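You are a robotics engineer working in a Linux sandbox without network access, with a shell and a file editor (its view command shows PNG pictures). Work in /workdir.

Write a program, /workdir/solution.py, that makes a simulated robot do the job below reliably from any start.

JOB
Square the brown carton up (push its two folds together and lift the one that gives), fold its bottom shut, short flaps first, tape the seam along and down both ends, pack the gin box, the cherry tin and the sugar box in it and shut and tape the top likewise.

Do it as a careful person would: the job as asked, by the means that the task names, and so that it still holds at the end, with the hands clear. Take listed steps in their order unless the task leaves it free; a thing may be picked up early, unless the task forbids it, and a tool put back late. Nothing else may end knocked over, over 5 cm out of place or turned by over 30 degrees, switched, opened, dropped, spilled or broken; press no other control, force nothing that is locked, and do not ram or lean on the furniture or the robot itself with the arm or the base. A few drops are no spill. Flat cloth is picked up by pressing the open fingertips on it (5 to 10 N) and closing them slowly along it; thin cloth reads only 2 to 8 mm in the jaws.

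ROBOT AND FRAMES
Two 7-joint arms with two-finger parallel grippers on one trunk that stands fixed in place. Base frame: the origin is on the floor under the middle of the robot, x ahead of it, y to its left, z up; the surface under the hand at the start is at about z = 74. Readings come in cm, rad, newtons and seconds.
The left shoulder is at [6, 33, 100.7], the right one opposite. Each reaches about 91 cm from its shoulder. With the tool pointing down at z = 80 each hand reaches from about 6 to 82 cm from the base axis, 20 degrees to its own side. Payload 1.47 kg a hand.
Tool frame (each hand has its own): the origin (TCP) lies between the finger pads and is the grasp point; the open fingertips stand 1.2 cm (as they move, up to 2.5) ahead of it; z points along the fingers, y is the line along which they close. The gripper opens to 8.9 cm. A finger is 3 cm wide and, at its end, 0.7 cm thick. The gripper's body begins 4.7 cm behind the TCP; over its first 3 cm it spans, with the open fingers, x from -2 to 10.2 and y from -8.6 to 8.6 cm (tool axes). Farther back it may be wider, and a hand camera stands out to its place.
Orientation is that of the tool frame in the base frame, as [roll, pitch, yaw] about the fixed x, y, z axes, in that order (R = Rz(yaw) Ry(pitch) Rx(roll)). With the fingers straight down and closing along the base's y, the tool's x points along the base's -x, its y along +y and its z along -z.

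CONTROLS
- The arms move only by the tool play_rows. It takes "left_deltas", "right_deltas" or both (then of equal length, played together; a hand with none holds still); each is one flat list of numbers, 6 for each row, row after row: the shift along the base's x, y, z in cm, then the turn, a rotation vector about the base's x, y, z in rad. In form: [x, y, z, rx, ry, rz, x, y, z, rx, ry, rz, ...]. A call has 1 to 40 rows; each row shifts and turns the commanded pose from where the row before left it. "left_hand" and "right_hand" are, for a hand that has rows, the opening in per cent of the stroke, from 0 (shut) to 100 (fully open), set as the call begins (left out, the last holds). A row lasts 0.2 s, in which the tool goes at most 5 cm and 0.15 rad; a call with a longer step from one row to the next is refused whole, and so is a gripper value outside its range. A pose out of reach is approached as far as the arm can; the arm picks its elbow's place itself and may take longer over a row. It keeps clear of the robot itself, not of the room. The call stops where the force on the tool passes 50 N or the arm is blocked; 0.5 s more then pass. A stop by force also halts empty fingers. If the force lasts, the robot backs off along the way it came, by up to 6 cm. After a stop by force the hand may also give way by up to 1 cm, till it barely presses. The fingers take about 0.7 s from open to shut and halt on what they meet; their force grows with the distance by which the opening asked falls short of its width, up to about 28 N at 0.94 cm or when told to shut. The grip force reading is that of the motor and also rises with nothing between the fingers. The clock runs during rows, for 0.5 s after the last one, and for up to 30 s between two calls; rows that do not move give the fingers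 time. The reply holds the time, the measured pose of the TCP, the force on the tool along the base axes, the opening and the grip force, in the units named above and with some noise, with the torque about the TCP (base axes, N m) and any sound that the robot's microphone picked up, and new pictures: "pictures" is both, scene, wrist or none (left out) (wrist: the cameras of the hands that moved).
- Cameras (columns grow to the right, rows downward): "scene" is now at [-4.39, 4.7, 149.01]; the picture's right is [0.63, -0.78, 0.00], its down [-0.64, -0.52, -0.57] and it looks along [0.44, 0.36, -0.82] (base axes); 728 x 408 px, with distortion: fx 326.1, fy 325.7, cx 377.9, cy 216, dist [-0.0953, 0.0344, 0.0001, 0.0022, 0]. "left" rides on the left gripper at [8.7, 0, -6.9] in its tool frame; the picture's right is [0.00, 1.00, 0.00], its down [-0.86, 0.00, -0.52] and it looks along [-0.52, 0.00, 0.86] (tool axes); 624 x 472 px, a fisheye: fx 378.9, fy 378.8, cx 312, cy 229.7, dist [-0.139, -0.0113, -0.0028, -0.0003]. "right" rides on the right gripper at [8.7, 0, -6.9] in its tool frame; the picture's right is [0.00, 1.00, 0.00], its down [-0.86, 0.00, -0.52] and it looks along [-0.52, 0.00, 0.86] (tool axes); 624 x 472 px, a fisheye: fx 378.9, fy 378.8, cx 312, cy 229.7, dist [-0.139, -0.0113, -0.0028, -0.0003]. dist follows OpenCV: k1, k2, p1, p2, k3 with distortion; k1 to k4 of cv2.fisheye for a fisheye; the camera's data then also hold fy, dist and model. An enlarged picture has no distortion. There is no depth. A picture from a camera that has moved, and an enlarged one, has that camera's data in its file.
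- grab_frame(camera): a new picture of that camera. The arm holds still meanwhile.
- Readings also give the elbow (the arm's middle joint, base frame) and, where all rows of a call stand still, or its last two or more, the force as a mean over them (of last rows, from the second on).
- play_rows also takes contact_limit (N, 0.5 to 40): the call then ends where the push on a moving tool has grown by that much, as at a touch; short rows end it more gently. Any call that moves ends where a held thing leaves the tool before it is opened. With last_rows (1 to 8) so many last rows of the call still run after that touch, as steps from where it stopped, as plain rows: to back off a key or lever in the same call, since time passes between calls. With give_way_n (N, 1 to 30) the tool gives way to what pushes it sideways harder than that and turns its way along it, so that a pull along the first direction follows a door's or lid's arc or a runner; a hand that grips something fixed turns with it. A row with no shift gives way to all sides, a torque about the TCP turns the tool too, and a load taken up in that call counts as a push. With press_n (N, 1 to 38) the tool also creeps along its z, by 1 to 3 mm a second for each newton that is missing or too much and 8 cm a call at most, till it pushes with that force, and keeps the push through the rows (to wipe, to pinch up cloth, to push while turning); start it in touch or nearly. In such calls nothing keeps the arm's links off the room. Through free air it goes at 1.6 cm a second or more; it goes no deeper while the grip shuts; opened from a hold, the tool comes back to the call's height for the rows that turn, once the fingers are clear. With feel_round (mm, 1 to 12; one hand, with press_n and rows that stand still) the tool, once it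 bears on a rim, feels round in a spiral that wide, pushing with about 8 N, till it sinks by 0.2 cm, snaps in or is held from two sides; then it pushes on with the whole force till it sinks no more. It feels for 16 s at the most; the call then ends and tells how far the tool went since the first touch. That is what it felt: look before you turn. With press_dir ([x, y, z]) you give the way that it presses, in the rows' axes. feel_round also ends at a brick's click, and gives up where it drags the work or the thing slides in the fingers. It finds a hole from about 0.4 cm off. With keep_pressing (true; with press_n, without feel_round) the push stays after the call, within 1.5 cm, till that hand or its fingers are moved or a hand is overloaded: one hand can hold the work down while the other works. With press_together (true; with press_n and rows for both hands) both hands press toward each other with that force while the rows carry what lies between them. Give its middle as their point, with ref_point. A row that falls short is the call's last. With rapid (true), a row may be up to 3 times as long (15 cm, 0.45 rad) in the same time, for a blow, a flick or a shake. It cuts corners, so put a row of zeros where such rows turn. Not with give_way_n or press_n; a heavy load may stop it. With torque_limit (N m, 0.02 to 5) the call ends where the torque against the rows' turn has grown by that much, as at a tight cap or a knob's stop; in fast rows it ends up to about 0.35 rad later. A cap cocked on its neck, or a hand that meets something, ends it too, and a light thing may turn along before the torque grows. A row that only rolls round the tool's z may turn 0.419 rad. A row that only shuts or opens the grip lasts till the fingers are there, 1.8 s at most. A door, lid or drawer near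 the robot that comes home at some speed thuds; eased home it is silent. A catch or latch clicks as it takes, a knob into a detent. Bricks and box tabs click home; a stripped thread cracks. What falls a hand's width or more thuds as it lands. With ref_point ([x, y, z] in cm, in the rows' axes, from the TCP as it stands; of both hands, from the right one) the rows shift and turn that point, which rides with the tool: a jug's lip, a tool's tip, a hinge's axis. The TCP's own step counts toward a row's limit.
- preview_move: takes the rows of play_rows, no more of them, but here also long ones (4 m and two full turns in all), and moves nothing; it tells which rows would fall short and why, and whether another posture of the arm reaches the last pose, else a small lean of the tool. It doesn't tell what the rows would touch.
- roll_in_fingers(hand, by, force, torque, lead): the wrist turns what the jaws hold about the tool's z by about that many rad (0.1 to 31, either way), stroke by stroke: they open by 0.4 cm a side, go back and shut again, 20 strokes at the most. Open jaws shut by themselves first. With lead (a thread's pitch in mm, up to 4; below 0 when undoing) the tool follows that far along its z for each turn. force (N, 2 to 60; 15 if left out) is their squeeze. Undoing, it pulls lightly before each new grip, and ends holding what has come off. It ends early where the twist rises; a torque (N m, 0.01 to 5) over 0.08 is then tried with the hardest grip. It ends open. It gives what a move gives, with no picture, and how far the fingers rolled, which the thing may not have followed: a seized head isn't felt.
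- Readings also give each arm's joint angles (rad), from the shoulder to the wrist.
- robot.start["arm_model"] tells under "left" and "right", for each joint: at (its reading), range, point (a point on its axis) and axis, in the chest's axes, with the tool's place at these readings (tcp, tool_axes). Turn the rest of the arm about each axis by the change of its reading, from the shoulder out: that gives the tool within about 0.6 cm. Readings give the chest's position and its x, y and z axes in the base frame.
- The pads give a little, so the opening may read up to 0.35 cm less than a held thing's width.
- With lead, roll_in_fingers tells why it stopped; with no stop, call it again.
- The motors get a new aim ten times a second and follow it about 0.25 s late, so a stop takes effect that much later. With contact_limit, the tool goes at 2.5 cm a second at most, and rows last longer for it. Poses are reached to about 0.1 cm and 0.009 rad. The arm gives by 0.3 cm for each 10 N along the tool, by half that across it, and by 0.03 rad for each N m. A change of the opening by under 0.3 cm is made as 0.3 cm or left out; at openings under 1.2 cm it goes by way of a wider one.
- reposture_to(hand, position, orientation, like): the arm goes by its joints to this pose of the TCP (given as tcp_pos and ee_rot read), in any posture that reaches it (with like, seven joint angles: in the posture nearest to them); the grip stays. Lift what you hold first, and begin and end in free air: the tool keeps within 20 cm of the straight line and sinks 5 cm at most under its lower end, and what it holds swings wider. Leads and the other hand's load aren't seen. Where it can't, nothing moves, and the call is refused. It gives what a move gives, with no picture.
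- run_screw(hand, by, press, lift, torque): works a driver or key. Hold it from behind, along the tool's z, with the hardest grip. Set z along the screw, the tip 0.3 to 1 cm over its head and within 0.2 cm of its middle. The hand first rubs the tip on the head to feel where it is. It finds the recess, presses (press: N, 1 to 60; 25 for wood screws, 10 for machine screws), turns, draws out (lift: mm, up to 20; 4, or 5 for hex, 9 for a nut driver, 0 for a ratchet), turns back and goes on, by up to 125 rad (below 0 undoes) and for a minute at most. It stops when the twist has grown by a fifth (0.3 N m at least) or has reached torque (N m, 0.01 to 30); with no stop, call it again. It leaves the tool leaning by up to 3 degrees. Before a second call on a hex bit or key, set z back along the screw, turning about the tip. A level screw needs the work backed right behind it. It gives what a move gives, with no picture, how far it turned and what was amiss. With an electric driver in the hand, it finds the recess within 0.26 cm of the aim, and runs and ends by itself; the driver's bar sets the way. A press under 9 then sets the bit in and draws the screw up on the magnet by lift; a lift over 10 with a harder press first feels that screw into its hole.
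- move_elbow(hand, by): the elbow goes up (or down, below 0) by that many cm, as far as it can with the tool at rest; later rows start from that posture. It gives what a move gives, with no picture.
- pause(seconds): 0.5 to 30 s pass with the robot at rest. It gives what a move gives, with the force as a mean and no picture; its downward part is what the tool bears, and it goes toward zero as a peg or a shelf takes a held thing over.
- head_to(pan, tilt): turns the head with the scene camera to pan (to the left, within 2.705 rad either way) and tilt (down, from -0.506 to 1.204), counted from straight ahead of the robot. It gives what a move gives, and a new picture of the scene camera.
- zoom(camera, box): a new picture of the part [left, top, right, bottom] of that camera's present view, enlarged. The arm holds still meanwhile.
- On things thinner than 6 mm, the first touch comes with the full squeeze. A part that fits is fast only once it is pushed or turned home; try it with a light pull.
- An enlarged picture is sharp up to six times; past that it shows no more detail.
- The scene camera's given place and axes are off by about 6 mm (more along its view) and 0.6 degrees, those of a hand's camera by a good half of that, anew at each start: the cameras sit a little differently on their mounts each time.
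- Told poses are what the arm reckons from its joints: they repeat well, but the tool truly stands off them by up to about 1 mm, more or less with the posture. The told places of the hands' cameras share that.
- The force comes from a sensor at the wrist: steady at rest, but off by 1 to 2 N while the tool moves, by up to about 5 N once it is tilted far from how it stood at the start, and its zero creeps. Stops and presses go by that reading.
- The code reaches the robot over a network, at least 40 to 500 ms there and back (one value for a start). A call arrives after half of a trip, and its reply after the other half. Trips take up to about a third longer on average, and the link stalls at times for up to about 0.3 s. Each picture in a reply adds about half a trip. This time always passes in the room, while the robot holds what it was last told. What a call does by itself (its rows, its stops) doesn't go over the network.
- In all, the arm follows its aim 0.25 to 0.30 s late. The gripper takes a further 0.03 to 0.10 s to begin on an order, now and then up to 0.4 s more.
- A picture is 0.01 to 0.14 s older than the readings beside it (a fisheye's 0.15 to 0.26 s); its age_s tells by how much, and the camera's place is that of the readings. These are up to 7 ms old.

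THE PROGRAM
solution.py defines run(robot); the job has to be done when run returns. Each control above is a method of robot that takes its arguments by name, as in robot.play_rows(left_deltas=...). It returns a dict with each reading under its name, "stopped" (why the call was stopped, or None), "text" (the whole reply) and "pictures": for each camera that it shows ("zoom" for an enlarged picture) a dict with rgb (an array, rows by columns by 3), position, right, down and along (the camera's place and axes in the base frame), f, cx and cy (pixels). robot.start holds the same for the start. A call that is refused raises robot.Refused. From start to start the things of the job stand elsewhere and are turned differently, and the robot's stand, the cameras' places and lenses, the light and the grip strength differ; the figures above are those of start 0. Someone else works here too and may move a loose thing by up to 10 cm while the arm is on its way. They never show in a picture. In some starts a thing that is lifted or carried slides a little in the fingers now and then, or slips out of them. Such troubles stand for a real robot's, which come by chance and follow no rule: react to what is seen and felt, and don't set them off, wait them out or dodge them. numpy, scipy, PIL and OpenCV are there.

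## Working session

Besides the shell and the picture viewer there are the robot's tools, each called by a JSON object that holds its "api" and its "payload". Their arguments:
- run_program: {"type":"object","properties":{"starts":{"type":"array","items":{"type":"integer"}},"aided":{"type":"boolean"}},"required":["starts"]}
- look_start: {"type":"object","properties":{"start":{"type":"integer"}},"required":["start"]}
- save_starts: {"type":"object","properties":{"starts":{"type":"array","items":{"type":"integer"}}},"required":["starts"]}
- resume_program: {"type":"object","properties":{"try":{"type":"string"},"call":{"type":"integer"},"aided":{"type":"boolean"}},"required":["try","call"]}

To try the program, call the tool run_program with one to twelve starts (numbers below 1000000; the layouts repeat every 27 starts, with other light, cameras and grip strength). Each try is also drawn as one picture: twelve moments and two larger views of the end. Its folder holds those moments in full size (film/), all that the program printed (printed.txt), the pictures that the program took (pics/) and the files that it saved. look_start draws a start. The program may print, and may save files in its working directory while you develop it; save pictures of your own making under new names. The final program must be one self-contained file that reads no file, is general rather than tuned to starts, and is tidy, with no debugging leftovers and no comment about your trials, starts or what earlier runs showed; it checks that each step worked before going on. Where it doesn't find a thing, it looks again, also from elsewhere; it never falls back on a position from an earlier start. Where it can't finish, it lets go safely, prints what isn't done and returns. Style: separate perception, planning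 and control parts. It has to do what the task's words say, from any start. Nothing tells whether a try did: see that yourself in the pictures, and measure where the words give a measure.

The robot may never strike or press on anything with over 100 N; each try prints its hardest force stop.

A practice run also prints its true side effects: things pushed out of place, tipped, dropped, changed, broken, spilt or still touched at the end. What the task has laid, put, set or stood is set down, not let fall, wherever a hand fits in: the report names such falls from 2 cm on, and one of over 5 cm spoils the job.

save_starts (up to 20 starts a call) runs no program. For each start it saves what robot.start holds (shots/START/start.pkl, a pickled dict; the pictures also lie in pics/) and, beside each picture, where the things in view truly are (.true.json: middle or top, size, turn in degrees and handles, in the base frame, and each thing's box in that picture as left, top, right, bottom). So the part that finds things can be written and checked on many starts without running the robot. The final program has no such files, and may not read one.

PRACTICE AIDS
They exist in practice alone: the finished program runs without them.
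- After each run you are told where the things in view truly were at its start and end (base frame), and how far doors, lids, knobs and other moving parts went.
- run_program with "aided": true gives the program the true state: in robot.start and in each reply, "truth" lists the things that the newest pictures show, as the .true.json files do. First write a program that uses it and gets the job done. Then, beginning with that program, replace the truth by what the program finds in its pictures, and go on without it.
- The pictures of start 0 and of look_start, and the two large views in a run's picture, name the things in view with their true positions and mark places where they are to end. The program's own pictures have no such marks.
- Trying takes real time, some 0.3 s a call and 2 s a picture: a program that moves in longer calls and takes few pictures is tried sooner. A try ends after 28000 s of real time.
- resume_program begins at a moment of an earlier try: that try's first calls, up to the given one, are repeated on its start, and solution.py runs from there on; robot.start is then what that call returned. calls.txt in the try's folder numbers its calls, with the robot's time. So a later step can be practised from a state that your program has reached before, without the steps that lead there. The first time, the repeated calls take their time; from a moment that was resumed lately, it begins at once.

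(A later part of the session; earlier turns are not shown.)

```bash
cd /workdir; cat src/p4_control.py
```

```text
# ================================================================ control

class Hands:
    """Moves the two hands and keeps track of the poses that they are told to hold."""

    def __init__(self, robot):
        self.robot, self.reply = robot, robot.start
        self.arms = {hand: Arm(robot.start, hand) for hand in HANDS}
        self.aim = {hand: self.pose(hand) for hand in HANDS}
        self.room = Room(front=20.0, left=max(45.0, self.pose('left')[0][1] + 10.5), leaflet=Spot(62, 15, 0))
        self.held, self.shut, self.sounds = dict.fromkeys(HANDS), dict.fromkeys(HANDS, False), ''

    def pose(self, hand):
        return (np.array(self.reply[hand + '_tcp_pos'], float),
                Rotation.from_euler('xyz', self.reply[hand + '_ee_rot']).as_matrix())

    def force(self, hand):
        return np.array(self.reply[hand + '_wrist_force'], float)

    def torque(self, hand):
        return np.array(self.reply[hand + '_ft_torque'], float)

    def forces(self):
        return {hand: self.force(hand) for hand in HANDS}

    def squeeze(self, across, zero):
        """The lesser of the forces with which the two hands push toward each other."""
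        return min((self.force(hand) - zero[hand]) @ across * SIDES[hand] for hand in HANDS)

    def width(self, hand):
        return self.reply[hand + '_gripper_width']

    def joints(self, hand):
        return np.array(self.reply[hand + '_joint angles'], float)

    def balls(self, hands=HANDS, wider=1.0):
        """Balls that hold the arms as they stand."""
        groups = [group for hand in hands for group in self.arms[hand].balls(self.joints(hand)[None])]
        centres, radii = zip(*groups)
        return Balls(np.concatenate(centres, 1)[0], np.hstack(radii) + wider)

    def note(self, hand, name, load=LIGHT_LOAD):
        """Notes what the hand holds from now on."""
        self.held[hand], self.arms[hand].load = name, load

    def load(self, hand):
        return self.arms[hand].load

    def fits(self, hand, name, slack=0.0):
        least, most = GRIPS[name]
        return least - slack < self.width(hand) < most + slack

    def holds(self, hand):
        """The name of what the hand holds, unless that has slipped out."""
        if self.held[hand] and not self.fits(hand, self.held[hand], 0.4):
            self.note(hand, None)
        return self.held[hand]

    def heard(self, sound):
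        """Whether the sound came since this was last asked."""
        sounds, self.sounds = self.sounds, ''
        return sound in sounds

    def call(self, control, **arguments):
        try:
            self.reply = getattr(self.robot, control)(**arguments)
        except self.robot.Refused as refusal:
            raise Refusal(f'a move was refused: {refusal}')
        self.sounds += ' '.join(line for line in self.reply['text'].split('\n') if 'heard' in line)

    def wait(self, seconds):
        self.call('pause', seconds=seconds)

    def rows(self, ways, step, turn_step):
        """Cuts the ways into rows, as many for one hand as for the other; and gives the leg that each row is in."""
        now, rows, legs = dict(self.aim), {hand: [] for hand in ways}, []
        for leg, poses in enumerate(zip(*ways.values())):
            deltas = {hand: np.r_[pose[0] - now[hand][0], rotvec(pose[1] @ now[hand][1].T)]
                      for hand, pose in zip(ways, poses)}
            count = max(max(np.linalg.norm(d[:3]) / step, np.linalg.norm(d[3:]) / turn_step) for d in deltas.values())
            count = max(1, int(np.ceil(count - 1e-6)))
            legs += [leg] * count
            for hand, pose in zip(ways, poses):
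                rows[hand] += [deltas[hand] / count] * count
                now[hand] = pose
        return rows, legs

    def move(self, ways, step=3.0, turn_step=0.14, rest=0, grip=None, carrying=False, **options):
        """The hands go through their lists of poses in step. False if a touch ended the move."""
        for hand, way in ways.items():
            if self.arms[hand].would_touch(self.joints(hand), [self.aim[hand]] + way, fixtures(self.room)):
                raise Trouble(f'the {hand} arm has no room for its next move')
        rows, legs = self.rows(ways, step, turn_step)
        rows = {hand: np.array(r + [np.zeros(6)] * rest) for hand, r in rows.items()}
        for hand, width in (grip or {}).items():
            options[hand + '_hand'], self.shut[hand] = float(np.clip(width / STROKE * 100, 0, 100)), width == 0
        for first in range(0, len(legs) + rest, 40):
            part = {hand + '_deltas': r[first:first + 40].ravel().round(5).tolist() for hand, r in rows.items()}
            self.call('play_rows', **part, **options)
            stopped = self.reply['stopped'] or ('out of reach' if 'commanded pose' in self.reply['text'] else None)
            if not stopped:
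                continue
            self.aim = {hand: self.pose(hand) for hand in HANDS}
            log('STOP', self.reply['stopped'] or self.reply['text'][-400:]); show(self, 'at')
            if 'as much as was asked' in stopped:
                return False
            parted = re.search(r'row (\d+) \((\w+) hand\): the held thing left', stopped)
            if not parted or carrying or self.held[parted[2]]:
                raise Trouble(f'a move did not get to its end: {stopped}')
            # The fingers have only parted from card that they were pressing on.
            leg = legs[min(first + int(parted[1]), len(legs)) - 1]
            return self.move({hand: way[leg:] for hand, way in ways.items()}, step, turn_step, rest, **options)
        if any(gap(self.pose(hand), way[-1])[0] > 3.5 for hand, way in ways.items()):
            self.aim = {hand: self.pose(hand) for hand in HANDS}
            log('SOUND short', self.reply['text'], options); show(self, 'at')
            raise Trouble('a move has ended short')
        self.aim.update({hand: way[-1] for hand, way in ways.items()})
        return True

    def ease(self, ways, limit=8, slack=0.5, **options):
        """Goes slowly, and no further than to something that is in the way; that may lie slack from the end."""
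        if not self.move(ways, contact_limit=limit, **options):
            if max(gap(self.aim[hand], way[-1])[0] for hand, way in ways.items()) > slack:
                raise Trouble('something is in the way of a hand')

    def grip(self, hand, width):
        """Opens or shuts the fingers where they are; gives the opening that they reach."""
        self.move({hand: [self.aim[hand]]}, grip={hand: width}, rest=4)
        return self.width(hand)

    def take(self, hand, name, load=LIGHT_LOAD):
        """Shuts the fingers on the named thing; opens them again if it is not between them."""
        opening = self.width(hand)
        self.note(hand, name, load)
        self.grip(hand, 0)
        if not self.fits(hand, name):
            log('missed with', self.width(hand))
            self.release(hand, opening)
            raise Trouble(f'the {name} is not between the fingers')

    def release(self, hand, width):
        self.grip(hand, width)
        self.note(hand, None)

    def press(self, hands, way, force, reach, zero=None):
        """Steps along the way till each hand pushes with the force; gives how far each went."""
        zero, gone = zero or self.forces(), dict.fromkeys(hands, 0.0)
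        while True:
            missing = {hand: force + (self.force(hand) - zero[hand]) @ way for hand in hands}
            steps = {hand: min(lack / 28, 0.3) if lack > 1.5 else 0.0 for hand, lack in missing.items()}
            if not any(steps.values()):
                return gone
            gone = {hand: gone[hand] + steps[hand] for hand in hands}
            if max(gone.values()) > reach:
                raise Trouble('there was nothing to press on')
            self.move({hand: [shifted(self.aim[hand], way * steps[hand])] for hand in hands})

    def drag(self, ways, force):
        """Presses down with the force and goes along the level ways."""
        zero = self.forces()
        for poses in zip(*ways.values()):
            self.press(ways, -Z, force, 2.0, zero)
            self.move({hand: [(at_height(place, self.aim[hand][0][2]), tool)]
                       for hand, (place, tool) in zip(ways, poses)}, step=1.2)
            show(self, 'drag')

    def margin(self, ways):
        """The least free room (cm) that the arms have on the ways, each in its best posture."""
        return min(self.arms[hand].best_posture(way, self.room)[0] for hand, way in ways.items())

    def in_reach(self, hand, way):
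        """Whether the robot says that the arm, as it stands, gets along the way in straight lines."""
        rows = self.rows({hand: way}, np.inf, np.inf)[0][hand]
        return 'every row is in reach' in self.robot.preview_move(**{hand + '_deltas': np.ravel(rows).tolist()})['text']

    def can_follow(self, hand, way):
        """Whether the arm, as it stands, can follow the way with room to spare."""
        margin = self.arms[hand].follow(self.joints(hand)[None], [self.aim[hand]] + way, self.room)[0][0]
        return margin > -0.5 and self.in_reach(hand, way)

    def reposture(self, hand, pose, **options):
        self.call('reposture_to', hand=hand, position=pose[0].tolist(),
                  orientation=Rotation.from_matrix(pose[1]).as_euler('xyz').tolist(), **options)
        self.aim[hand] = self.pose(hand)
        if self.reply['stopped']:
            raise Trouble(f'a move did not get to its end: {self.reply["stopped"]}')

    def take_posture(self, hand, pose, posture, obstacles):
        """Goes by the joints to the pose, in the posture. If the robot finds no way to that, the hand goes straight
        to the pose; failing that, in a posture of the robot's choice."""
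        arm = self.arms[hand]
        try:
            for station in arm.stations(self.joints(hand), posture):
                self.reposture(hand, arm.pose(station), like=station.tolist())
            self.reposture(hand, pose, like=posture.tolist())
        except Refusal:
            log('The posture was refused', hand, self.joints(hand), posture)
            straight = not arm.would_touch(self.joints(hand), [self.aim[hand], pose], fixtures(self.room) + obstacles)
            if straight and self.in_reach(hand, [pose]):
                self.move({hand: [pose]}, turn_step=0.1)
            else:
                log('The robot chooses')
                self.reposture(hand, pose)

    def swing(self, hand, way, obstacles):
        """Goes by the joints to the way's first pose, in a posture from which the whole way can be followed."""
        obstacles = obstacles + [self.balls([other for other in HANDS if other != hand], -2)]
        route = plan_route(self.arms[hand], self.aim[hand], self.joints(hand), way, self.room, obstacles, STOPS[hand])
        for swing in route:
            swung(hand, swing.margin, swing.posture, len(route))
            if swing.margin < -3:
                raise Trouble(f'the {hand} arm has no posture for its next move')
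            if gap(swing.start, self.aim[hand])[0] > 0.3:
                self.move({hand: [swing.start]}, step=4)
            self.take_posture(hand, swing.end, swing.posture, obstacles)
        if gap(self.aim[hand], way[0])[0] > 0.3:
            self.move({hand: way[:1]}, step=4)


class Roller:
    """Rolls the tape gun along marks with their forces, and learns from these how far off the roller is."""

    def __init__(self, hands, weights):
        self.hands, self.error = hands, np.zeros(3)
        self.weights = weights    # (the gun's axes, the force read in free air) for two leans

    def force(self, axes):
        (first, first_force), (last, last_force) = self.weights
        share = (axes[2, 1] - first[2, 1]) / (last[2, 1] - first[2, 1])
        return self.hands.force('right') - first_force - (last_force - first_force) * share

    def run(self, marks, rest=0):
        self.hands.move(dict(right=[mark.pressing(self.error) for mark in marks]), step=0.8, turn_step=0.06, rest=rest)
        rolled(self, marks[-1])

    def feel(self, marks):
        """Stops at each mark till the roller presses as it should. False if it never did at one of them."""
        return all([any(self.adjust(mark) for _ in range(8)) for mark in marks])

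    def adjust(self, mark):
        self.run([mark], rest=3)
        force = self.force(mark.axes)
        lack = mark.force - force @ mark.normal
        on_edge = abs(force @ np.cross(mark.normal, mark.axes[:, 2])) > 3
        off = 0.4 if on_edge else -0.7 * lack * (mark.normal @ gun_give(mark.axes) @ mark.normal)
        self.error = np.clip(self.error + mark.normal * off, -1.8, 1.8)
        return not on_edge and -0.4 * mark.force < lack < 0.15 * mark.force

    def climb(self, marks):
        """Goes up round an edge; there the direction of the force tells how high the roller is."""
        for mark in marks:
            for _ in range(4):
                self.run([mark], rest=3)
                force = self.force(mark.axes)
                too_high = ROLLER_RADIUS * (unit(force) - mark.normal)[2] if np.linalg.norm(force) > 2.5 else 0.4
                self.error[2] -= 0.7 * too_high
                if abs(too_high) < 0.25:
                    break
```

```bash
cd /workdir; cat src/p3_plan.py
```

```text
# ================================================================ planning: poses of the hands
# A plan is a dict of stages, in their order; a stage gives each hand that moves in it a list of poses.

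STROKE = 8.9
SIDES = {'left': 1, 'right': -1}
PARK = {'left': (np.array([23.0, 32.0, 116.0]), frame(-Z, heading(-15))),
        'right': (np.array([23.0, -33.0, 116.0]), frame(-Z, heading(15)))}
STOPS = {hand: [PARK[hand], shifted(PARK[hand], X * 14 - Y * 14 * side), shifted(PARK[hand], X * 24 - Y * 8 * side)]
         for hand, side in SIDES.items()}


def ways_of(plan):
    return {hand: [pose for stage in plan.values() for pose in stage.get(hand, ())]
            for hand in HANDS if any(hand in stage for stage in plan.values())}


def both(pose, values):
    """A stage in which each hand goes through pose(hand, value)."""
    return {hand: [pose(hand, value) for value in values] for hand in HANDS}


def ahead(width):
    """How far the fingertips stand ahead of the TCP."""
    return np.sqrt(30.25 - (width / 2 - 0.87) ** 2) - 3


def hand_points(pose, width):
    """Corners of the fingers, knuckles, body and camera."""
    knuckle = [np.interp(width, (0, 3.5, 6.3, 8.9), v) for v in ((5.1, 6.7, 7.8, 8.6), (-4, -4.7, -5.6, -6.8))]
    parts = [block((4.6, 10.2, 0), (0, 0, -4.7)), block((7.4, 8.4, 0), (0, 0, -15.5)),
             block((2.3, 3.4, 3.7), (-4.65, 0, -10.15)), block((3.3, 3.6, 3.2), (8.95, 0, -8.1))]
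    for side in (1, -1):
        parts += [block((breadth, 1.3, 3), (0, side * (width / 2 + 0.65), ahead(width) - 2.4)) for breadth in (1, 3)]
        parts += [block((3, 0.6, 0), (0, side * (width / 2 + 0.3), ahead(width))),
                  block((1.4, 0, 0), (0, side * knuckle[0], knuckle[1]))]
    return pose[0] + np.vstack(parts) @ pose[1].T


def pointing(spot, hand, lean, pitch):
    """Where the fingers point: down, pitched forward, with the hand leaning out to its own side."""
    return (spot.along * sin(pitch) - Z * cos(pitch)) * cos(lean) - spot.across * SIDES[hand] * sin(lean)


def outward(spot, hand, lean, pitch):
    return frame(pointing(spot, hand, lean, pitch), spot.across * SIDES[hand])


def touch(point, tool, width=0.0, x=0.0, y=0.0):
    """The pose that has the fingertips' place (x, y) at the point."""
    return point - tool @ (x, y, ahead(width)), tool


def stand(point, tool, width=0.0, y=0.0):
    """The pose that has the fingertips' lower edge at the point's height."""
    return touch(point + Z * 1.5 * abs(tool[2, 0]), tool, width, y=y)


def raised(pose, rise, top):
    """The pose raised by up to rise, toward having the fingers at the height top, and drawn in if it is far out."""
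    by = np.clip(top - hand_points(pose, 4)[:, 2].min(), 0, rise)
    return shifted(pose, (Z - X * np.interp(pose[0][0], (48, 58), (0, 0.4))) * by)


@dataclass
class Swing:
    """A move by the joints, from the start pose to the end pose in the posture; margin is the room that it leaves."""
    margin: float
    start: tuple
    end: tuple
    posture: np.ndarray


def plan_swing(arm, pose, now, way, room, obstacles):
    """A swing to the start of the way: straight there if that is clear of the obstacles, else higher up."""
    top, options = TABLE + max(bulk.top for bulk in obstacles) + 6, []
    for rise in (0, 8, 16):
        start, end = raised(pose, rise, top), raised(way[0], rise, top)
        on_rise, q = arm.follow(now[None], [pose, start], room)
        on_way, on_swing, posture = arm.best_posture([end] + way, room, q[0], obstacles)
        lost = max(0.0, min(arm.margin(now[None], room)[0], 1) - on_rise[0]) if rise else 0.0
        options.append(Swing(min(on_way + 1, on_swing - lost), start, end, posture))
        if options[-1].margin > min(2.0, on_way):
            break
    return max(options, key=lambda swing: swing.margin)


def plan_route(arm, pose, now, way, room, obstacles, stops):
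    """One swing to the start of the way or, if that leaves more room, two by way of one of the stops."""
    route = [plan_swing(arm, pose, now, way, room, obstacles)]
    for stop in stops:
        least = min(swing.margin for swing in route)
        if least > 1:
            break
        out = plan_swing(arm, pose, now, [stop], room, obstacles)
        back = plan_swing(arm, stop, out.posture, way, room, obstacles)
        if min(out.margin, back.margin) > least + 0.7:
            route = [out, back]
    return route


def lifted(pose, top):
    """The pose raised till the fingers are at the height top: straight up, unless it is near the end of its reach."""
    rise = max(0.0, top - hand_points(pose, 4)[:, 2].min())
    return shifted(pose, (Z - X * np.interp(pose[0][0], (68, 76), (0, 0.7))) * rise)


def relieved(pose, force):
    """The pose moved a little away from what pushes on it from the side."""
    push = at_height(force, 0)
    return shifted(pose, unit(push) * 2 if np.linalg.norm(push) > 5 else 0)


def look_pose(points, room, bearing_of_camera, obstacles):
    x, y, _ = np.mean(points, 0)
    height = max(29, 10 + max(bulk.top for bulk in obstacles))
    return np.array([np.clip(x, 35, 55), min(y, room.left - 16), TABLE + height]), frame(-Z, heading(bearing_of_camera))


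def plan_slide(spot, target, pitch):
    """Both hands press on the flat carton and slide it to the target."""
    def pose(hand, at, height):
        return stand(at.world((-2, 14 * SIDES[hand], height)), frame(pointing(at, hand, 8, pitch), at.along))
    return dict(over=both(lambda hand, _: pose(hand, spot, 14), [0]),
                near=both(lambda hand, _: pose(hand, spot, 5), [0]),
                down=both(lambda hand, _: pose(hand, spot, 1.4), [0]),
                slide=both(lambda hand, share: pose(hand, spot.toward(target, share), 1.0), (0.25, 0.5, 0.75, 1)),
                up=both(lambda hand, _: pose(hand, target, 14), [0]))


def plan_square(shape, spot, pitch, sink=0.0):
    """The hands push the folds together and the right one lifts its fold. It then bears down on that fold, by sink,
    so that the carton cannot slide, and bends the walls on to their stop, from where they spring back to square."""
    first = shape.angle

    def left(angle, inward, height=0.0):
        lean = max(10, angle - 54)
        tool = frame(pointing(spot, 'left', lean, 0), spot.along)
        fold = spot.world((0, FOLD - pushed(first, angle) - inward, 0.05 + 1.2 * sin(lean) + height))
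        return touch(fold, tool, y=0.6)

    def right(angle, inward, height=0.0):
        lean, radius = np.interp(angle, (50, 80), (1, -12)), WALL - sink
        tool = frame(pointing(spot, 'right', lean, 0), spot.along) @ turn(Y, pitch * min(angle / 100, 1))
        hinge = WALL - FOLD - pushed(first, angle)
        fold = spot.world((0, hinge - radius * cos(angle) + inward, 0.7 + radius * sin(angle) + height))
        return touch(fold + tool[:, 2] * 0.85, tool, y=-0.6)

    def open_by(height):
        return dict(left=[left(first, -1.2, height + 14 * sin(first) * (height > 5))],
                    right=[right(first, -1.2, height)])

    def squeeze(angles):
        return dict(left=[left(a, squeezed(a)) for a in angles],
                    right=[right(a, squeezed(a), min(40 - a, 0) / 100) for a in angles])

    return dict(over=open_by(13), near=open_by(4.5), down=open_by(0), push=squeeze([first]),
                lift=squeeze([a for a in (6, 12, 20, 30, 40, 50, 60, 70) if a > first] + [80]),
                leave=dict(left=[left(80, -2, 1), left(80, -5, 16)]),
                bend=dict(right=[right(a, 0, -0.4) for a in (85, 90, 100, 110, 120, 128, 136)]),
                back=dict(right=[right(a, -1, 1.2 + sink) for a in (125, 112, 100, 90)] + [right(80, -4, 7 + sink)]))


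def squeezed(angle):
    """How far each hand aims past its fold."""
    return np.interp(angle, (12, 30, 40, 50, 80), (1.6, 0.8, 0.8, 0.65, 0.15))


def pushed(first, angle):
    """How far the left hand pushes the carton toward the right one while the walls rise from first to the angle."""
    return 11 * (cos(first) - cos(min(angle, 80)))


def squared_spot(shape, spot):
    return Spot(*spot.world((0, FOLD + 1 - pushed(shape.angle, 80) - 12, 0))[:2], spot.yaw)


def plan_tip(shape, spot, target, pitch, angle):
    """Both hands clamp the carton from the sides, tip it forward by the angle and set it down at the target."""
    def pose(hand, share, gap_to_wall, lift=0.0):
        at = spot.toward(target, share)
        points = (shape.points - Z * shape.height) @ turn(Y, angle * share).T
        point = at.world((0, SIDES[hand] * (shape.half[1] + SKIN + gap_to_wall), lift - points[:, 2].min()))
        return touch(point, outward(at, hand, 24, pitch - angle * share), CLAMP, x=-1.5)
    return dict(over=both(lambda hand, _: pose(hand, 0, 4, 12), [0]),
                down=both(lambda hand, _: pose(hand, 0, 1.5), [0]),
                clamp=both(lambda hand, _: pose(hand, 0, -0.6), [0]),
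                turn=both(lambda hand, share: pose(hand, share, -0.6, 1.5 if angle else 0.3), np.linspace(0, 1, 10)),
                lower=both(lambda hand, _: pose(hand, 1, -0.6, 0.05), [0]),
                release=both(lambda hand, _: pose(hand, 1, 1.0, 0.05), [0]),
                up=both(lambda hand, _: pose(hand, 1, 5, 7), [0]))


CLAMP = 5.0


def on_flap(shape, spot, hand, angle, radius, lift):
    """A point of the flap on the hand's side, with the flap bent inward by the angle; lift is out of its outer face."""
    out = spot.across * SIDES[hand]
    hinge = shape.middle(spot) + out * shape.half[1] + Z * (SHORT_HINGE if shape.half[1] == LONG else LONG_HINGE)
    return hinge + (Z * cos(angle) - out * sin(angle)) * radius + (Z * sin(angle) + out * cos(angle)) * lift


def flap_stages(pose, angles, back):
    """The hands bend their flaps through the angles, let them spring back along their arc and leave."""
    return dict(over=both(lambda hand, a: shifted(pose(hand, a), Z * 5), angles[:1]), down=both(pose, angles[:1]),
                bend=both(pose, angles[1:]), back=both(pose, back),
                up=both(lambda hand, a: shifted(pose(hand, a), Z * 6), back[-1:]))


def plan_short_flaps(shape, spot, pitch, deepest):
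    def pose(hand, angle):
        point = on_flap(shape, spot, hand, angle, 6, 0.2) - spot.along * pitch / 10
        return touch(point, outward(spot, hand, 8.5, pitch), x=-1.1)
    return flap_stages(pose, (-25, 0, 20, 40, 60, 75, 90, deepest - 10, deepest), (deepest - 12, 85, 65))


def plan_long_flaps(shape, spot, pitch):
    def pose(hand, angle):
        tool = outward(spot, hand, 28, pitch)
        if angle < 62:
            return touch(on_flap(shape, spot, hand, angle, 7, SKIN), tool, x=-1.45)
        return touch(on_flap(shape, spot, hand, angle, 4.1, SKIN), tool, x=1.45)
    return flap_stages(pose, (-18, 0, 15, 30, 45, 61.9, 75, 90, 98), (80, 61.9, 45, 30))


def plan_pin(shape, spot):
    """The open left hand spans the gap between the short flaps and holds both down."""
    def stage(*heights):
        return dict(left=[touch(shape.middle(spot) + spot.across * 3.5 + Z * (SHORT_HINGE + height),
                                outward(spot, 'left', 12, 0), STROKE, x=1.45) for height in heights])
    return dict(over=stage(12), near=stage(3), down=stage(-0.6), up=stage(12))


def plan_long_flap(shape, spot, hand, pitch, sink=0.0):
    """One hand takes a long flap round by its edge. It bears down on it, by sink, so that the carton cannot slide."""
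    def pose(angle, height=0.0):
        tool = outward(spot, hand, np.interp(angle, (0, 62), (10, 28)), pitch)
        radius, place = (FLAP, 0) if angle < 62 else (6.5, 1.45)
        point = on_flap(shape, spot, hand, angle, radius, SKIN) - spot.along * 7
        return touch(point + Z * (height - sink * np.interp(angle, (15, 60), (1, 0))), tool, x=place)
    return dict(over={hand: [pose(0, 4)]}, down={hand: [pose(0, 0.2)]},
                bend={hand: [pose(angle) for angle in (10, 20, 30, 40, 50, 60, 75, 91)]},
                back={hand: [pose(75), pose(60, 0.3), pose(45, 0.8)]}, up={hand: [pose(45, 6)]})


def plan_turn(shape, spot, target, pitch):
    """The right hand pinches the flap that is to end on the right and turns the carton to the target."""
    def pose(share, lift):
        at = spot.toward(target, share)
        tool = frame(pointing(at, 'right', 0, pitch), at.along)
        return touch(on_flap(shape, at, 'right', 0, FLAP - 2.4, 0) + Z * lift, tool)
    return dict(over=dict(right=[pose(0, 6)]), down=dict(right=[pose(0, 0)]),
                turn=dict(right=[pose(share, 0.5) for share in np.linspace(0, 1, 9)] + [pose(1, 0)]),
                up=dict(right=[pose(1, 6)]))


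def plan_hold(shape, spot, pitch):
    """The left hand holds both long flaps down at the near end; later, the carton beside the seam."""
    def seam(height, width):
        tool = frame(pointing(spot, 'left', 0, pitch), spot.along)
        return stand(spot.world((-9.7, 0, shape.top + height)), tool, width)

    def side(height):
        tool = frame(pointing(spot, 'left', 27, pitch / 2), spot.along)
        return stand(spot.world((-1, 6.2, shape.top + height)), tool, y=-0.6)
    return dict(over=dict(left=[seam(9, 6)]), down=dict(left=[seam(5.5, 6), seam(2, 6)]), shut=dict(left=[seam(0, 4)]),
                lift=dict(left=[seam(3, 4)]), aside=dict(left=[side(3), side(0.6)]), up=dict(left=[side(8)]))


GRASP, GRASP_AXES = np.array([4.4, 0, -0.2]), frame((1, 0, -1), (1, 0, 1))    # the hand, from the gun's handle
GUN_LOAD = Load([((centre - GRASP) @ GRASP_AXES, radius)
                 for centre, radius in (((13, 2.6, 0), 5.5), ((22, -2.5, 0), 3.5))], Z @ GRASP_AXES)
ROLLER, ROLLER_RADIUS = np.array([23.6, -3.3, -0.25]), 1.1    # once the gun has settled in the fingers


def gun_axes(spot, lean):
    """The gun nose down over the seam, with its handle leaning toward the robot."""
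    nose = spot.along * sin(lean) - Z * cos(lean)
    return np.column_stack([nose, np.cross(nose, spot.across), -spot.across])


def gun_give(axes):
    """How far the roller gives way (cm) for each newton on it."""
    return axes @ np.diag([0.03, 0.22, 0.22]) @ axes.T


def gun_pose(roller, axes):
    """The hand's pose that has the roller at its place; a leaning gun sags under its own weight."""
    sag = -0.7 * axes[2, 1] * axes[:, 1]
    return roller - sag + axes @ (GRASP - ROLLER), axes @ GRASP_AXES


@dataclass
class Mark:
    """A place on the roller's way: the card's point and normal, the gun's axes and how hard it presses."""
    point: np.ndarray
    normal: np.ndarray
    axes: np.ndarray
    force: float

    def hovering(self, off, by=np.zeros(3)):
        return gun_pose(self.point + self.normal * (ROLLER_RADIUS + off) + by, self.axes)

    def pressing(self, error):
        return self.hovering(0, error - gun_give(self.axes) @ self.normal * self.force)


def seam_track(shape, spot):
    """The roller's way up the far wall, along the seam and down the near wall, where the gun tilts to cut."""
    end = LONG + SKIN
    tail = 4.8    # the roller has to stop short of the wall's middle

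    def mark(along, depth, slope, lean, force):
        return Mark(spot.world((along, 0, shape.top - depth)), spot.along * cos(slope) + Z * sin(slope),
                    gun_axes(spot, lean), force)
    return dict(far_wall=[mark(end, depth, 0, 7, force) for depth, force in ((tail, 5.5), (3, 5.1), (0.9, 4.7))],
                far_edge=[mark(end - 0.15, 0.3, 30, 8, 4.7), mark(end - 0.25, 0.15, 60, 10, 5)],
                start=[mark(end - 0.6, 0, 90, 12, 6), mark(9.5, 0, 90, 12, 8), mark(6.5, 0, 90, 12, 8)],
                seam=[mark(3, 0, 90, 20, 6), mark(-2, 0, 90, 32, 5.5), mark(-7, 0, 90, 44, 5.5),
                      mark(1 - end, 0, 90, 50, 5.5)],
                near_edge=[mark(0.6 - end, 0, 105, 50, 5), mark(-0.15 - end, 0.6, 110, 50, 4.5),
                           mark(-0.1 - end, 0.75, 135, 50, 4.5), mark(-0.6 - end, 0.4, 180, 50, 0),
                           mark(-0.3 - end, 1.2, 180, 50, 0)],
                near_wall=[mark(-end, depth, 180, 50, 5) for depth in (1.2, 2.4, 3.7, tail)],
                cut=[mark(-end, tail - 0.2, 180, lean, 3.2) for lean in (45, 42, 39, 36, 33)]
                + [mark(-end, 4.4, 180, lean, 4.3) for lean in (42, 37, 32, 28)])


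def plan_gun(gun, room):
    """The right hand takes the tape gun up, coming down well behind its roll; or lays it down."""
    def stage(*heights, behind=0.0):
        axes = np.column_stack([gun.along, gun.across, Z]) @ GRASP_AXES
        return dict(right=[(gun.world(GRASP + (-behind, 0, 2.9 + height)), axes) for height in heights])
    high = shifted(stage(22)['right'][0], X * min(0, room.back - 20 - gun.world(GRASP)[0]))
    return dict(over=dict(right=[high] + stage(10)['right']), near=stage(6, behind=0.9),
                behind=stage(1.2, behind=0.9), down=stage(0.7), up=dict(right=stage(3, 10)['right'] + [high]))


PINCH, NOSE = np.array([-3.2, 0, 2.9]), 28.0    # a place near the handle's end, and how far the nose is from it
PIVOT = 1.7                                     # how far ahead of the TCP a pinched thing turns
GUN_MOMENT = 0.67                               # N m, of the gun's weight about that place
HANGING = Load([], -Z, hanging=((17, 6), (26, 4)))


def hoisted(place, camera_side):
    return np.array([min(place[0], 60), place[1], TABLE + NOSE + 10]), frame(-Z, camera_side)


def plan_hoist(stance, gun, pitch):
    """The right hand pinches the tape gun's handle from above and lifts it. The gun pivots between the fingers
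    till it hangs nose down, with its right side toward the camera."""
    place, camera_side = gun.world(PINCH), gun.along * stance.axes[2, 2]
    pose = backed((place, frame(pointing(gun, 'right', 0, pitch), camera_side)), PIVOT)
    stages = dict(over=[shifted(pose, Z * 20)], near=[shifted(pose, Z * 9)], down=[pose],
                  up=[shifted(pose, Z * 12), hoisted(place, camera_side)])
    return {name: dict(right=way) for name, way in stages.items()}


def plan_lay_out(target, hang=0.0, sunk=0.0):
    """The right hand stands the hanging tape gun on its nose, slanted forward, and lays it down about that.
    With the fingers straight down, the nose hangs forward by the angle hang.
    The hand may have sunk further than planned before the nose met the table."""
    nose, first = target.world(X * (PINCH[0] + NOSE)), max(hang - 6, 2)

    def pose(slant, height=0.0):
        pitch = np.interp(slant, (first + 20, 70), (max(15 - hang, 24), np.interp(target.x, (42, 56), (12, 30))))
        height -= np.interp(cos(slant), (cos(80), cos(first)), (0, sunk))
        place = nose + (Z * cos(slant) - target.along * sin(slant)) * NOSE + Z * height
        return backed((place, frame(pointing(target, 'right', 0, pitch), target.along)), PIVOT)
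    stages = dict(over=[hoisted(target.world(X * 8), target.along)], near=[pose(first, 7), pose(first, 3)],
                  stand=[pose(first, -13)], lay=[pose(slant) for slant in np.linspace(first, 80, 11)[1:]],
                  down=[pose(84)], up=[pose(84, 12)])
    return {name: dict(right=way) for name, way in stages.items()}


def plan_shove(gun, way, lean, pitch):
    """The right hand presses on the tape gun's head, however high that is, and slides it along the way."""
    tool = frame(pointing(Spot(0, 0, 0), 'right', lean, pitch), -Y)

    def pose(share, height):
        return stand(gun.world((ROLL[0], 0, height)) + way * share, tool)
    stages = dict(over=[shifted(pose(0, 22), X * min(0, 55 - gun.x))], near=[pose(0, 14)], down=[pose(0, 4)],
                  slide=[pose(share, 5.5) for share in (0.2, 0.4, 0.6, 0.8, 1)])
    return {name: dict(right=poses) for name, poses in stages.items()}


def shove_way(stance, gun, home):
    """A way toward the free side of the tape gun's own place, within reach; one that topples it from its side."""
    way = home.world((ROLL[0], 4, 0)) - gun.world((ROLL[0], 0, 0)) - X * max(0, home.x - 50)
    if stance is ON_SIDE:
        return gun.across * np.copysign(9, way @ gun.across)
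    return unit(way) * np.clip(np.linalg.norm(way), 4, 9)


def plan_tape(shape, spot):
    """The right hand carries the tape gun over the carton, from beside it and back to there."""
    track = seam_track(shape, spot)
    first, last, aside = track['far_wall'][0], track['cut'][2], spot.across * -15
    beside = first.point - first.normal * 3 + aside + Z * 12
    main_marks = track['start'][0], *track['seam'][::3], track['near_wall'][-1], last
    stages = dict(slanted=[gun_pose(beside, track['near_wall'][0].axes)], upright=[gun_pose(beside, first.axes)],
                  above=[first.hovering(2, Z * 8)], enter=[first.hovering(1.5, Z * 4), first.hovering(1.0)],
                  tape=[mark.hovering(0) for mark in main_marks],
                  leave=[last.hovering(2.5), last.hovering(2.5, Z * 11), last.hovering(-10, aside + Z * 12)])
    return {name: dict(right=way) for name, way in stages.items()}


def hand_at_gun(gun):
    return Bulk(Spot(*gun.world((-3, 0, 0))[:2], gun.yaw), (12, 6.5), 30)


def tape_targets(room, things):
    """Places for taping, the likeliest first: far from the robot the seam has to point at the right shoulder's side."""
    obstacles = bulks(things) + [hand_at_gun(things[GUN])]
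    x = max(room.front + 11.5, min(50, room.back - 20))
    y, yaw = np.interp(x, (42, 54, 62), (10, 4, -4)), (51 - x) * 1.2
    targets = [Spot(x, y + dy, yaw + swing) for dy in (0, -3, 3, -6, 6, 9, 12) for swing in (0, -8, 8)]
    return [t for t in targets if clearance(t.world(footprint(LONG, SHORT)), obstacles) > 3] or targets


def footprint(along, across):
    return np.array([(x, y, 0.5) for x in np.linspace(-along, along, 14) for y in np.linspace(-across, across, 21)])


def flat_target(spot, room, obstacles):
    """Where the flat carton has to lie for the hands to have room at its folds."""
    rim = footprint(13.1, FOLD)
    origin = Spot(0, 0, 0)
    down = plan_square(FLAT, origin, 0)['down']
    hands = origin.local(np.vstack([hand_points(down['left'][0], 0), hand_points(down['right'][0], 0)]))
    room_now = min(clearance(spot.world(rim), obstacles), 1.0)
    best_x = max(room.front + 8, min(48, room.back - 18))

    def worth(target):
        way = min(clearance(spot.toward(target, share).world(rim), obstacles) for share in (0.25, 0.5, 0.75, 1))
        return (min(clearance(target.world(hands), obstacles), 2) + 5 * min(way - room_now, 0)
                - 0.1 * max(abs(target.x - best_x) - 3, 0) - 0.03 * max(abs(target.yaw) - 8, 0)
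                - 0.01 * target.distance(spot) - 0.2 * (target is not spot))

    return max([spot] + [Spot(x, spot.y + dy, spot.yaw * share) for x in np.linspace(spot.x, best_x, 4)
                         for dy in range(-8, 9) for share in (1, 0.6, 0.3, 0)], key=worth)


# How each good is held: how far off its middle, and how far the hand leans toward its camera.
HOLDS = {'gin box': (-1.4, 0), 'cherry tin': (0, 22), 'sugar box': (1.5, 0)}
# Their places on the carton's floor (along, across, bearing of the camera), in the order of packing.
# The hand fits between the carton's walls only aslant, which sets this pattern.
SLOTS = {'gin box': (-0.9, 0.7, 228), 'cherry tin': (-7.75, 2.25, -36), 'sugar box': (6.6, -2.6, 135)}
MIRRORS = (-1, 1), (-1, -1), (1, 1), (1, -1)    # the ways round in which it can lie
# The openings that each thing may read in the fingers (a good also on its side), and how far down it may reach.
GRIPS = {GUN: (1.9, 2.5), **{name: (height - 0.5, width + 0.5) for name, (_, width, height) in GOODS.items()}}
REACHES = {None: 3, GUN: 20, **dict.fromkeys(GOODS, 5)}
FLOOR, CARRY = 0.72, 23.5    # heights over the table: the carton's floor, and the foot of a good on its way in


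def hold_pose(name, spot, height=0.0):
    """The left hand round a good, with its camera toward the spot's x."""
    offset, lean = HOLDS[name]
    tool = frame(-Z * cos(lean) - spot.along * sin(lean), spot.along)
    return touch(spot.world((offset, 0, 1.6 + sin(lean) + height)) + tool[:, 2] * 0.7, tool, GOODS[name][1])


def grasps(name, spot, obstacles, needed):
    """The ways round in which the open hand has the needed room at a good, the handiest first."""
    length, width, _ = GOODS[name]
    yaws = range(-150, 180, 20) if length == width else (spot.yaw, spot.yaw + 180)
    spots = [Spot(spot.x, spot.y, wrap(yaw)) for yaw in sorted(yaws, key=lambda yaw: abs(wrap(yaw + 60)))]
    return [s for s in spots if clearance(hand_points(hold_pose(name, s), width + 1.5), obstacles) > needed]


def plan_pick(name, grasp):
    high = hold_pose(name, Spot(min(grasp.x, 60), grasp.y - 2, grasp.yaw), CARRY)
    return dict(over=dict(left=[high, hold_pose(name, grasp, 9)]), near=dict(left=[hold_pose(name, grasp, 4.2)]),
                down=dict(left=[hold_pose(name, grasp)]), up=dict(left=[hold_pose(name, grasp, 9), high]))


def slot(name, spot, mirror):
    along, across, camera = SLOTS[name]
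    flip = np.array([*mirror, 0])
    return Spot(*spot.world(flip * (along, across, 0))[:2], spot.yaw + bearing(flip * heading(camera)))


def plan_place(name, spot, mirror):
    """A good goes in a little nearer to the middle than its place, and moves over just above the other goods."""
    place = slot(name, spot, mirror)
    entry = Spot(*(place.foot - spot.along * 0.12 * spot.local(place.foot)[0])[:2], place.yaw)

    def stage(*stops):
        return dict(left=[hold_pose(name, at, height) for at, height in stops])
    return dict(over=stage((entry, CARRY)), near=stage((entry, 19.5)),
                down=stage((entry, 7), (place, 5.2), (place, FLOOR - 0.1)), up=stage((place, CARRY)))


def plan_drag(name, spot, target, lean, pitch):
    """The left hand, with its slim side toward the window, presses on a good and slides it to the target."""
    tool = frame(pointing(Spot(0, 0, 0), 'right', lean, pitch), -Y)
    corner = -np.sign(tool[2, :2]) * (1.45, 0.5)

    def pose(share, height):
        return touch(spot.toward(target, share).foot + Z * (GOODS[name][2] + height), tool, x=corner[0], y=corner[1])
    shares = np.linspace(0, 1, 2 + int(spot.distance(target) / 6))[1:]
    return dict(over=dict(left=[shifted(pose(0, 20), X * min(0, 64 - spot.x) - Y * 3), backed(pose(0, 3), 6)]),
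                near=dict(left=[pose(0, 3)]), down=dict(left=[pose(0, 0.4)]),
                slide=dict(left=[pose(share, 0) for share in shares]), up=dict(left=[pose(1, 8), pose(1, 20)]))


def drag_targets(name, spot, room, obstacles):
    """The places in easy reach to which a good can slide in a straight line, the nearest first."""
    length, width, _ = GOODS[name]
    rim = drum(width / 2, 0, Z) if length == width else footprint(length / 2, width / 2)
    needed = min(clearance(spot.world(rim), obstacles) - 0.1, 0.8)
    targets = [Spot(x, y, spot.yaw)
               for x in np.arange(room.front + 6, 75, 2.0) for y in room.left - np.arange(10, 30, 2.0)]
    for target in sorted(targets, key=spot.distance):
        way = np.vstack([spot.toward(target, share).world(rim) for share in np.linspace(0.1, 1, 10)])
        if spot.distance(target) > 3 and clearance(way, obstacles) > needed:
            hand = hand_points(plan_drag(name, spot, target, 14, 16)['slide']['left'][-1], 0)
            if clearance(hand, obstacles) > 0.5:
                yield target


def clear_target(x, y, half, obstacles):
    """The place nearest to (x, y), along y, where the carton leaves the hands room beside it."""
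    targets = [Spot(x, y + dy, 0) for dy in (0, 3, -3, 6, -6, 9, -9)]
    return max(targets, key=lambda target: min(clearance(target.world(footprint(*half)), obstacles), 5))


def folding_target(room, obstacles):
    return clear_target(max(room.front + 9, 46), room.left - 46, (SHORT, LONG), obstacles)


def packing_target(room, obstacles):
    return clear_target(max(room.front + 10, min(46, room.back - 21)), room.left - 42, (LONG, SHORT), obstacles)
```

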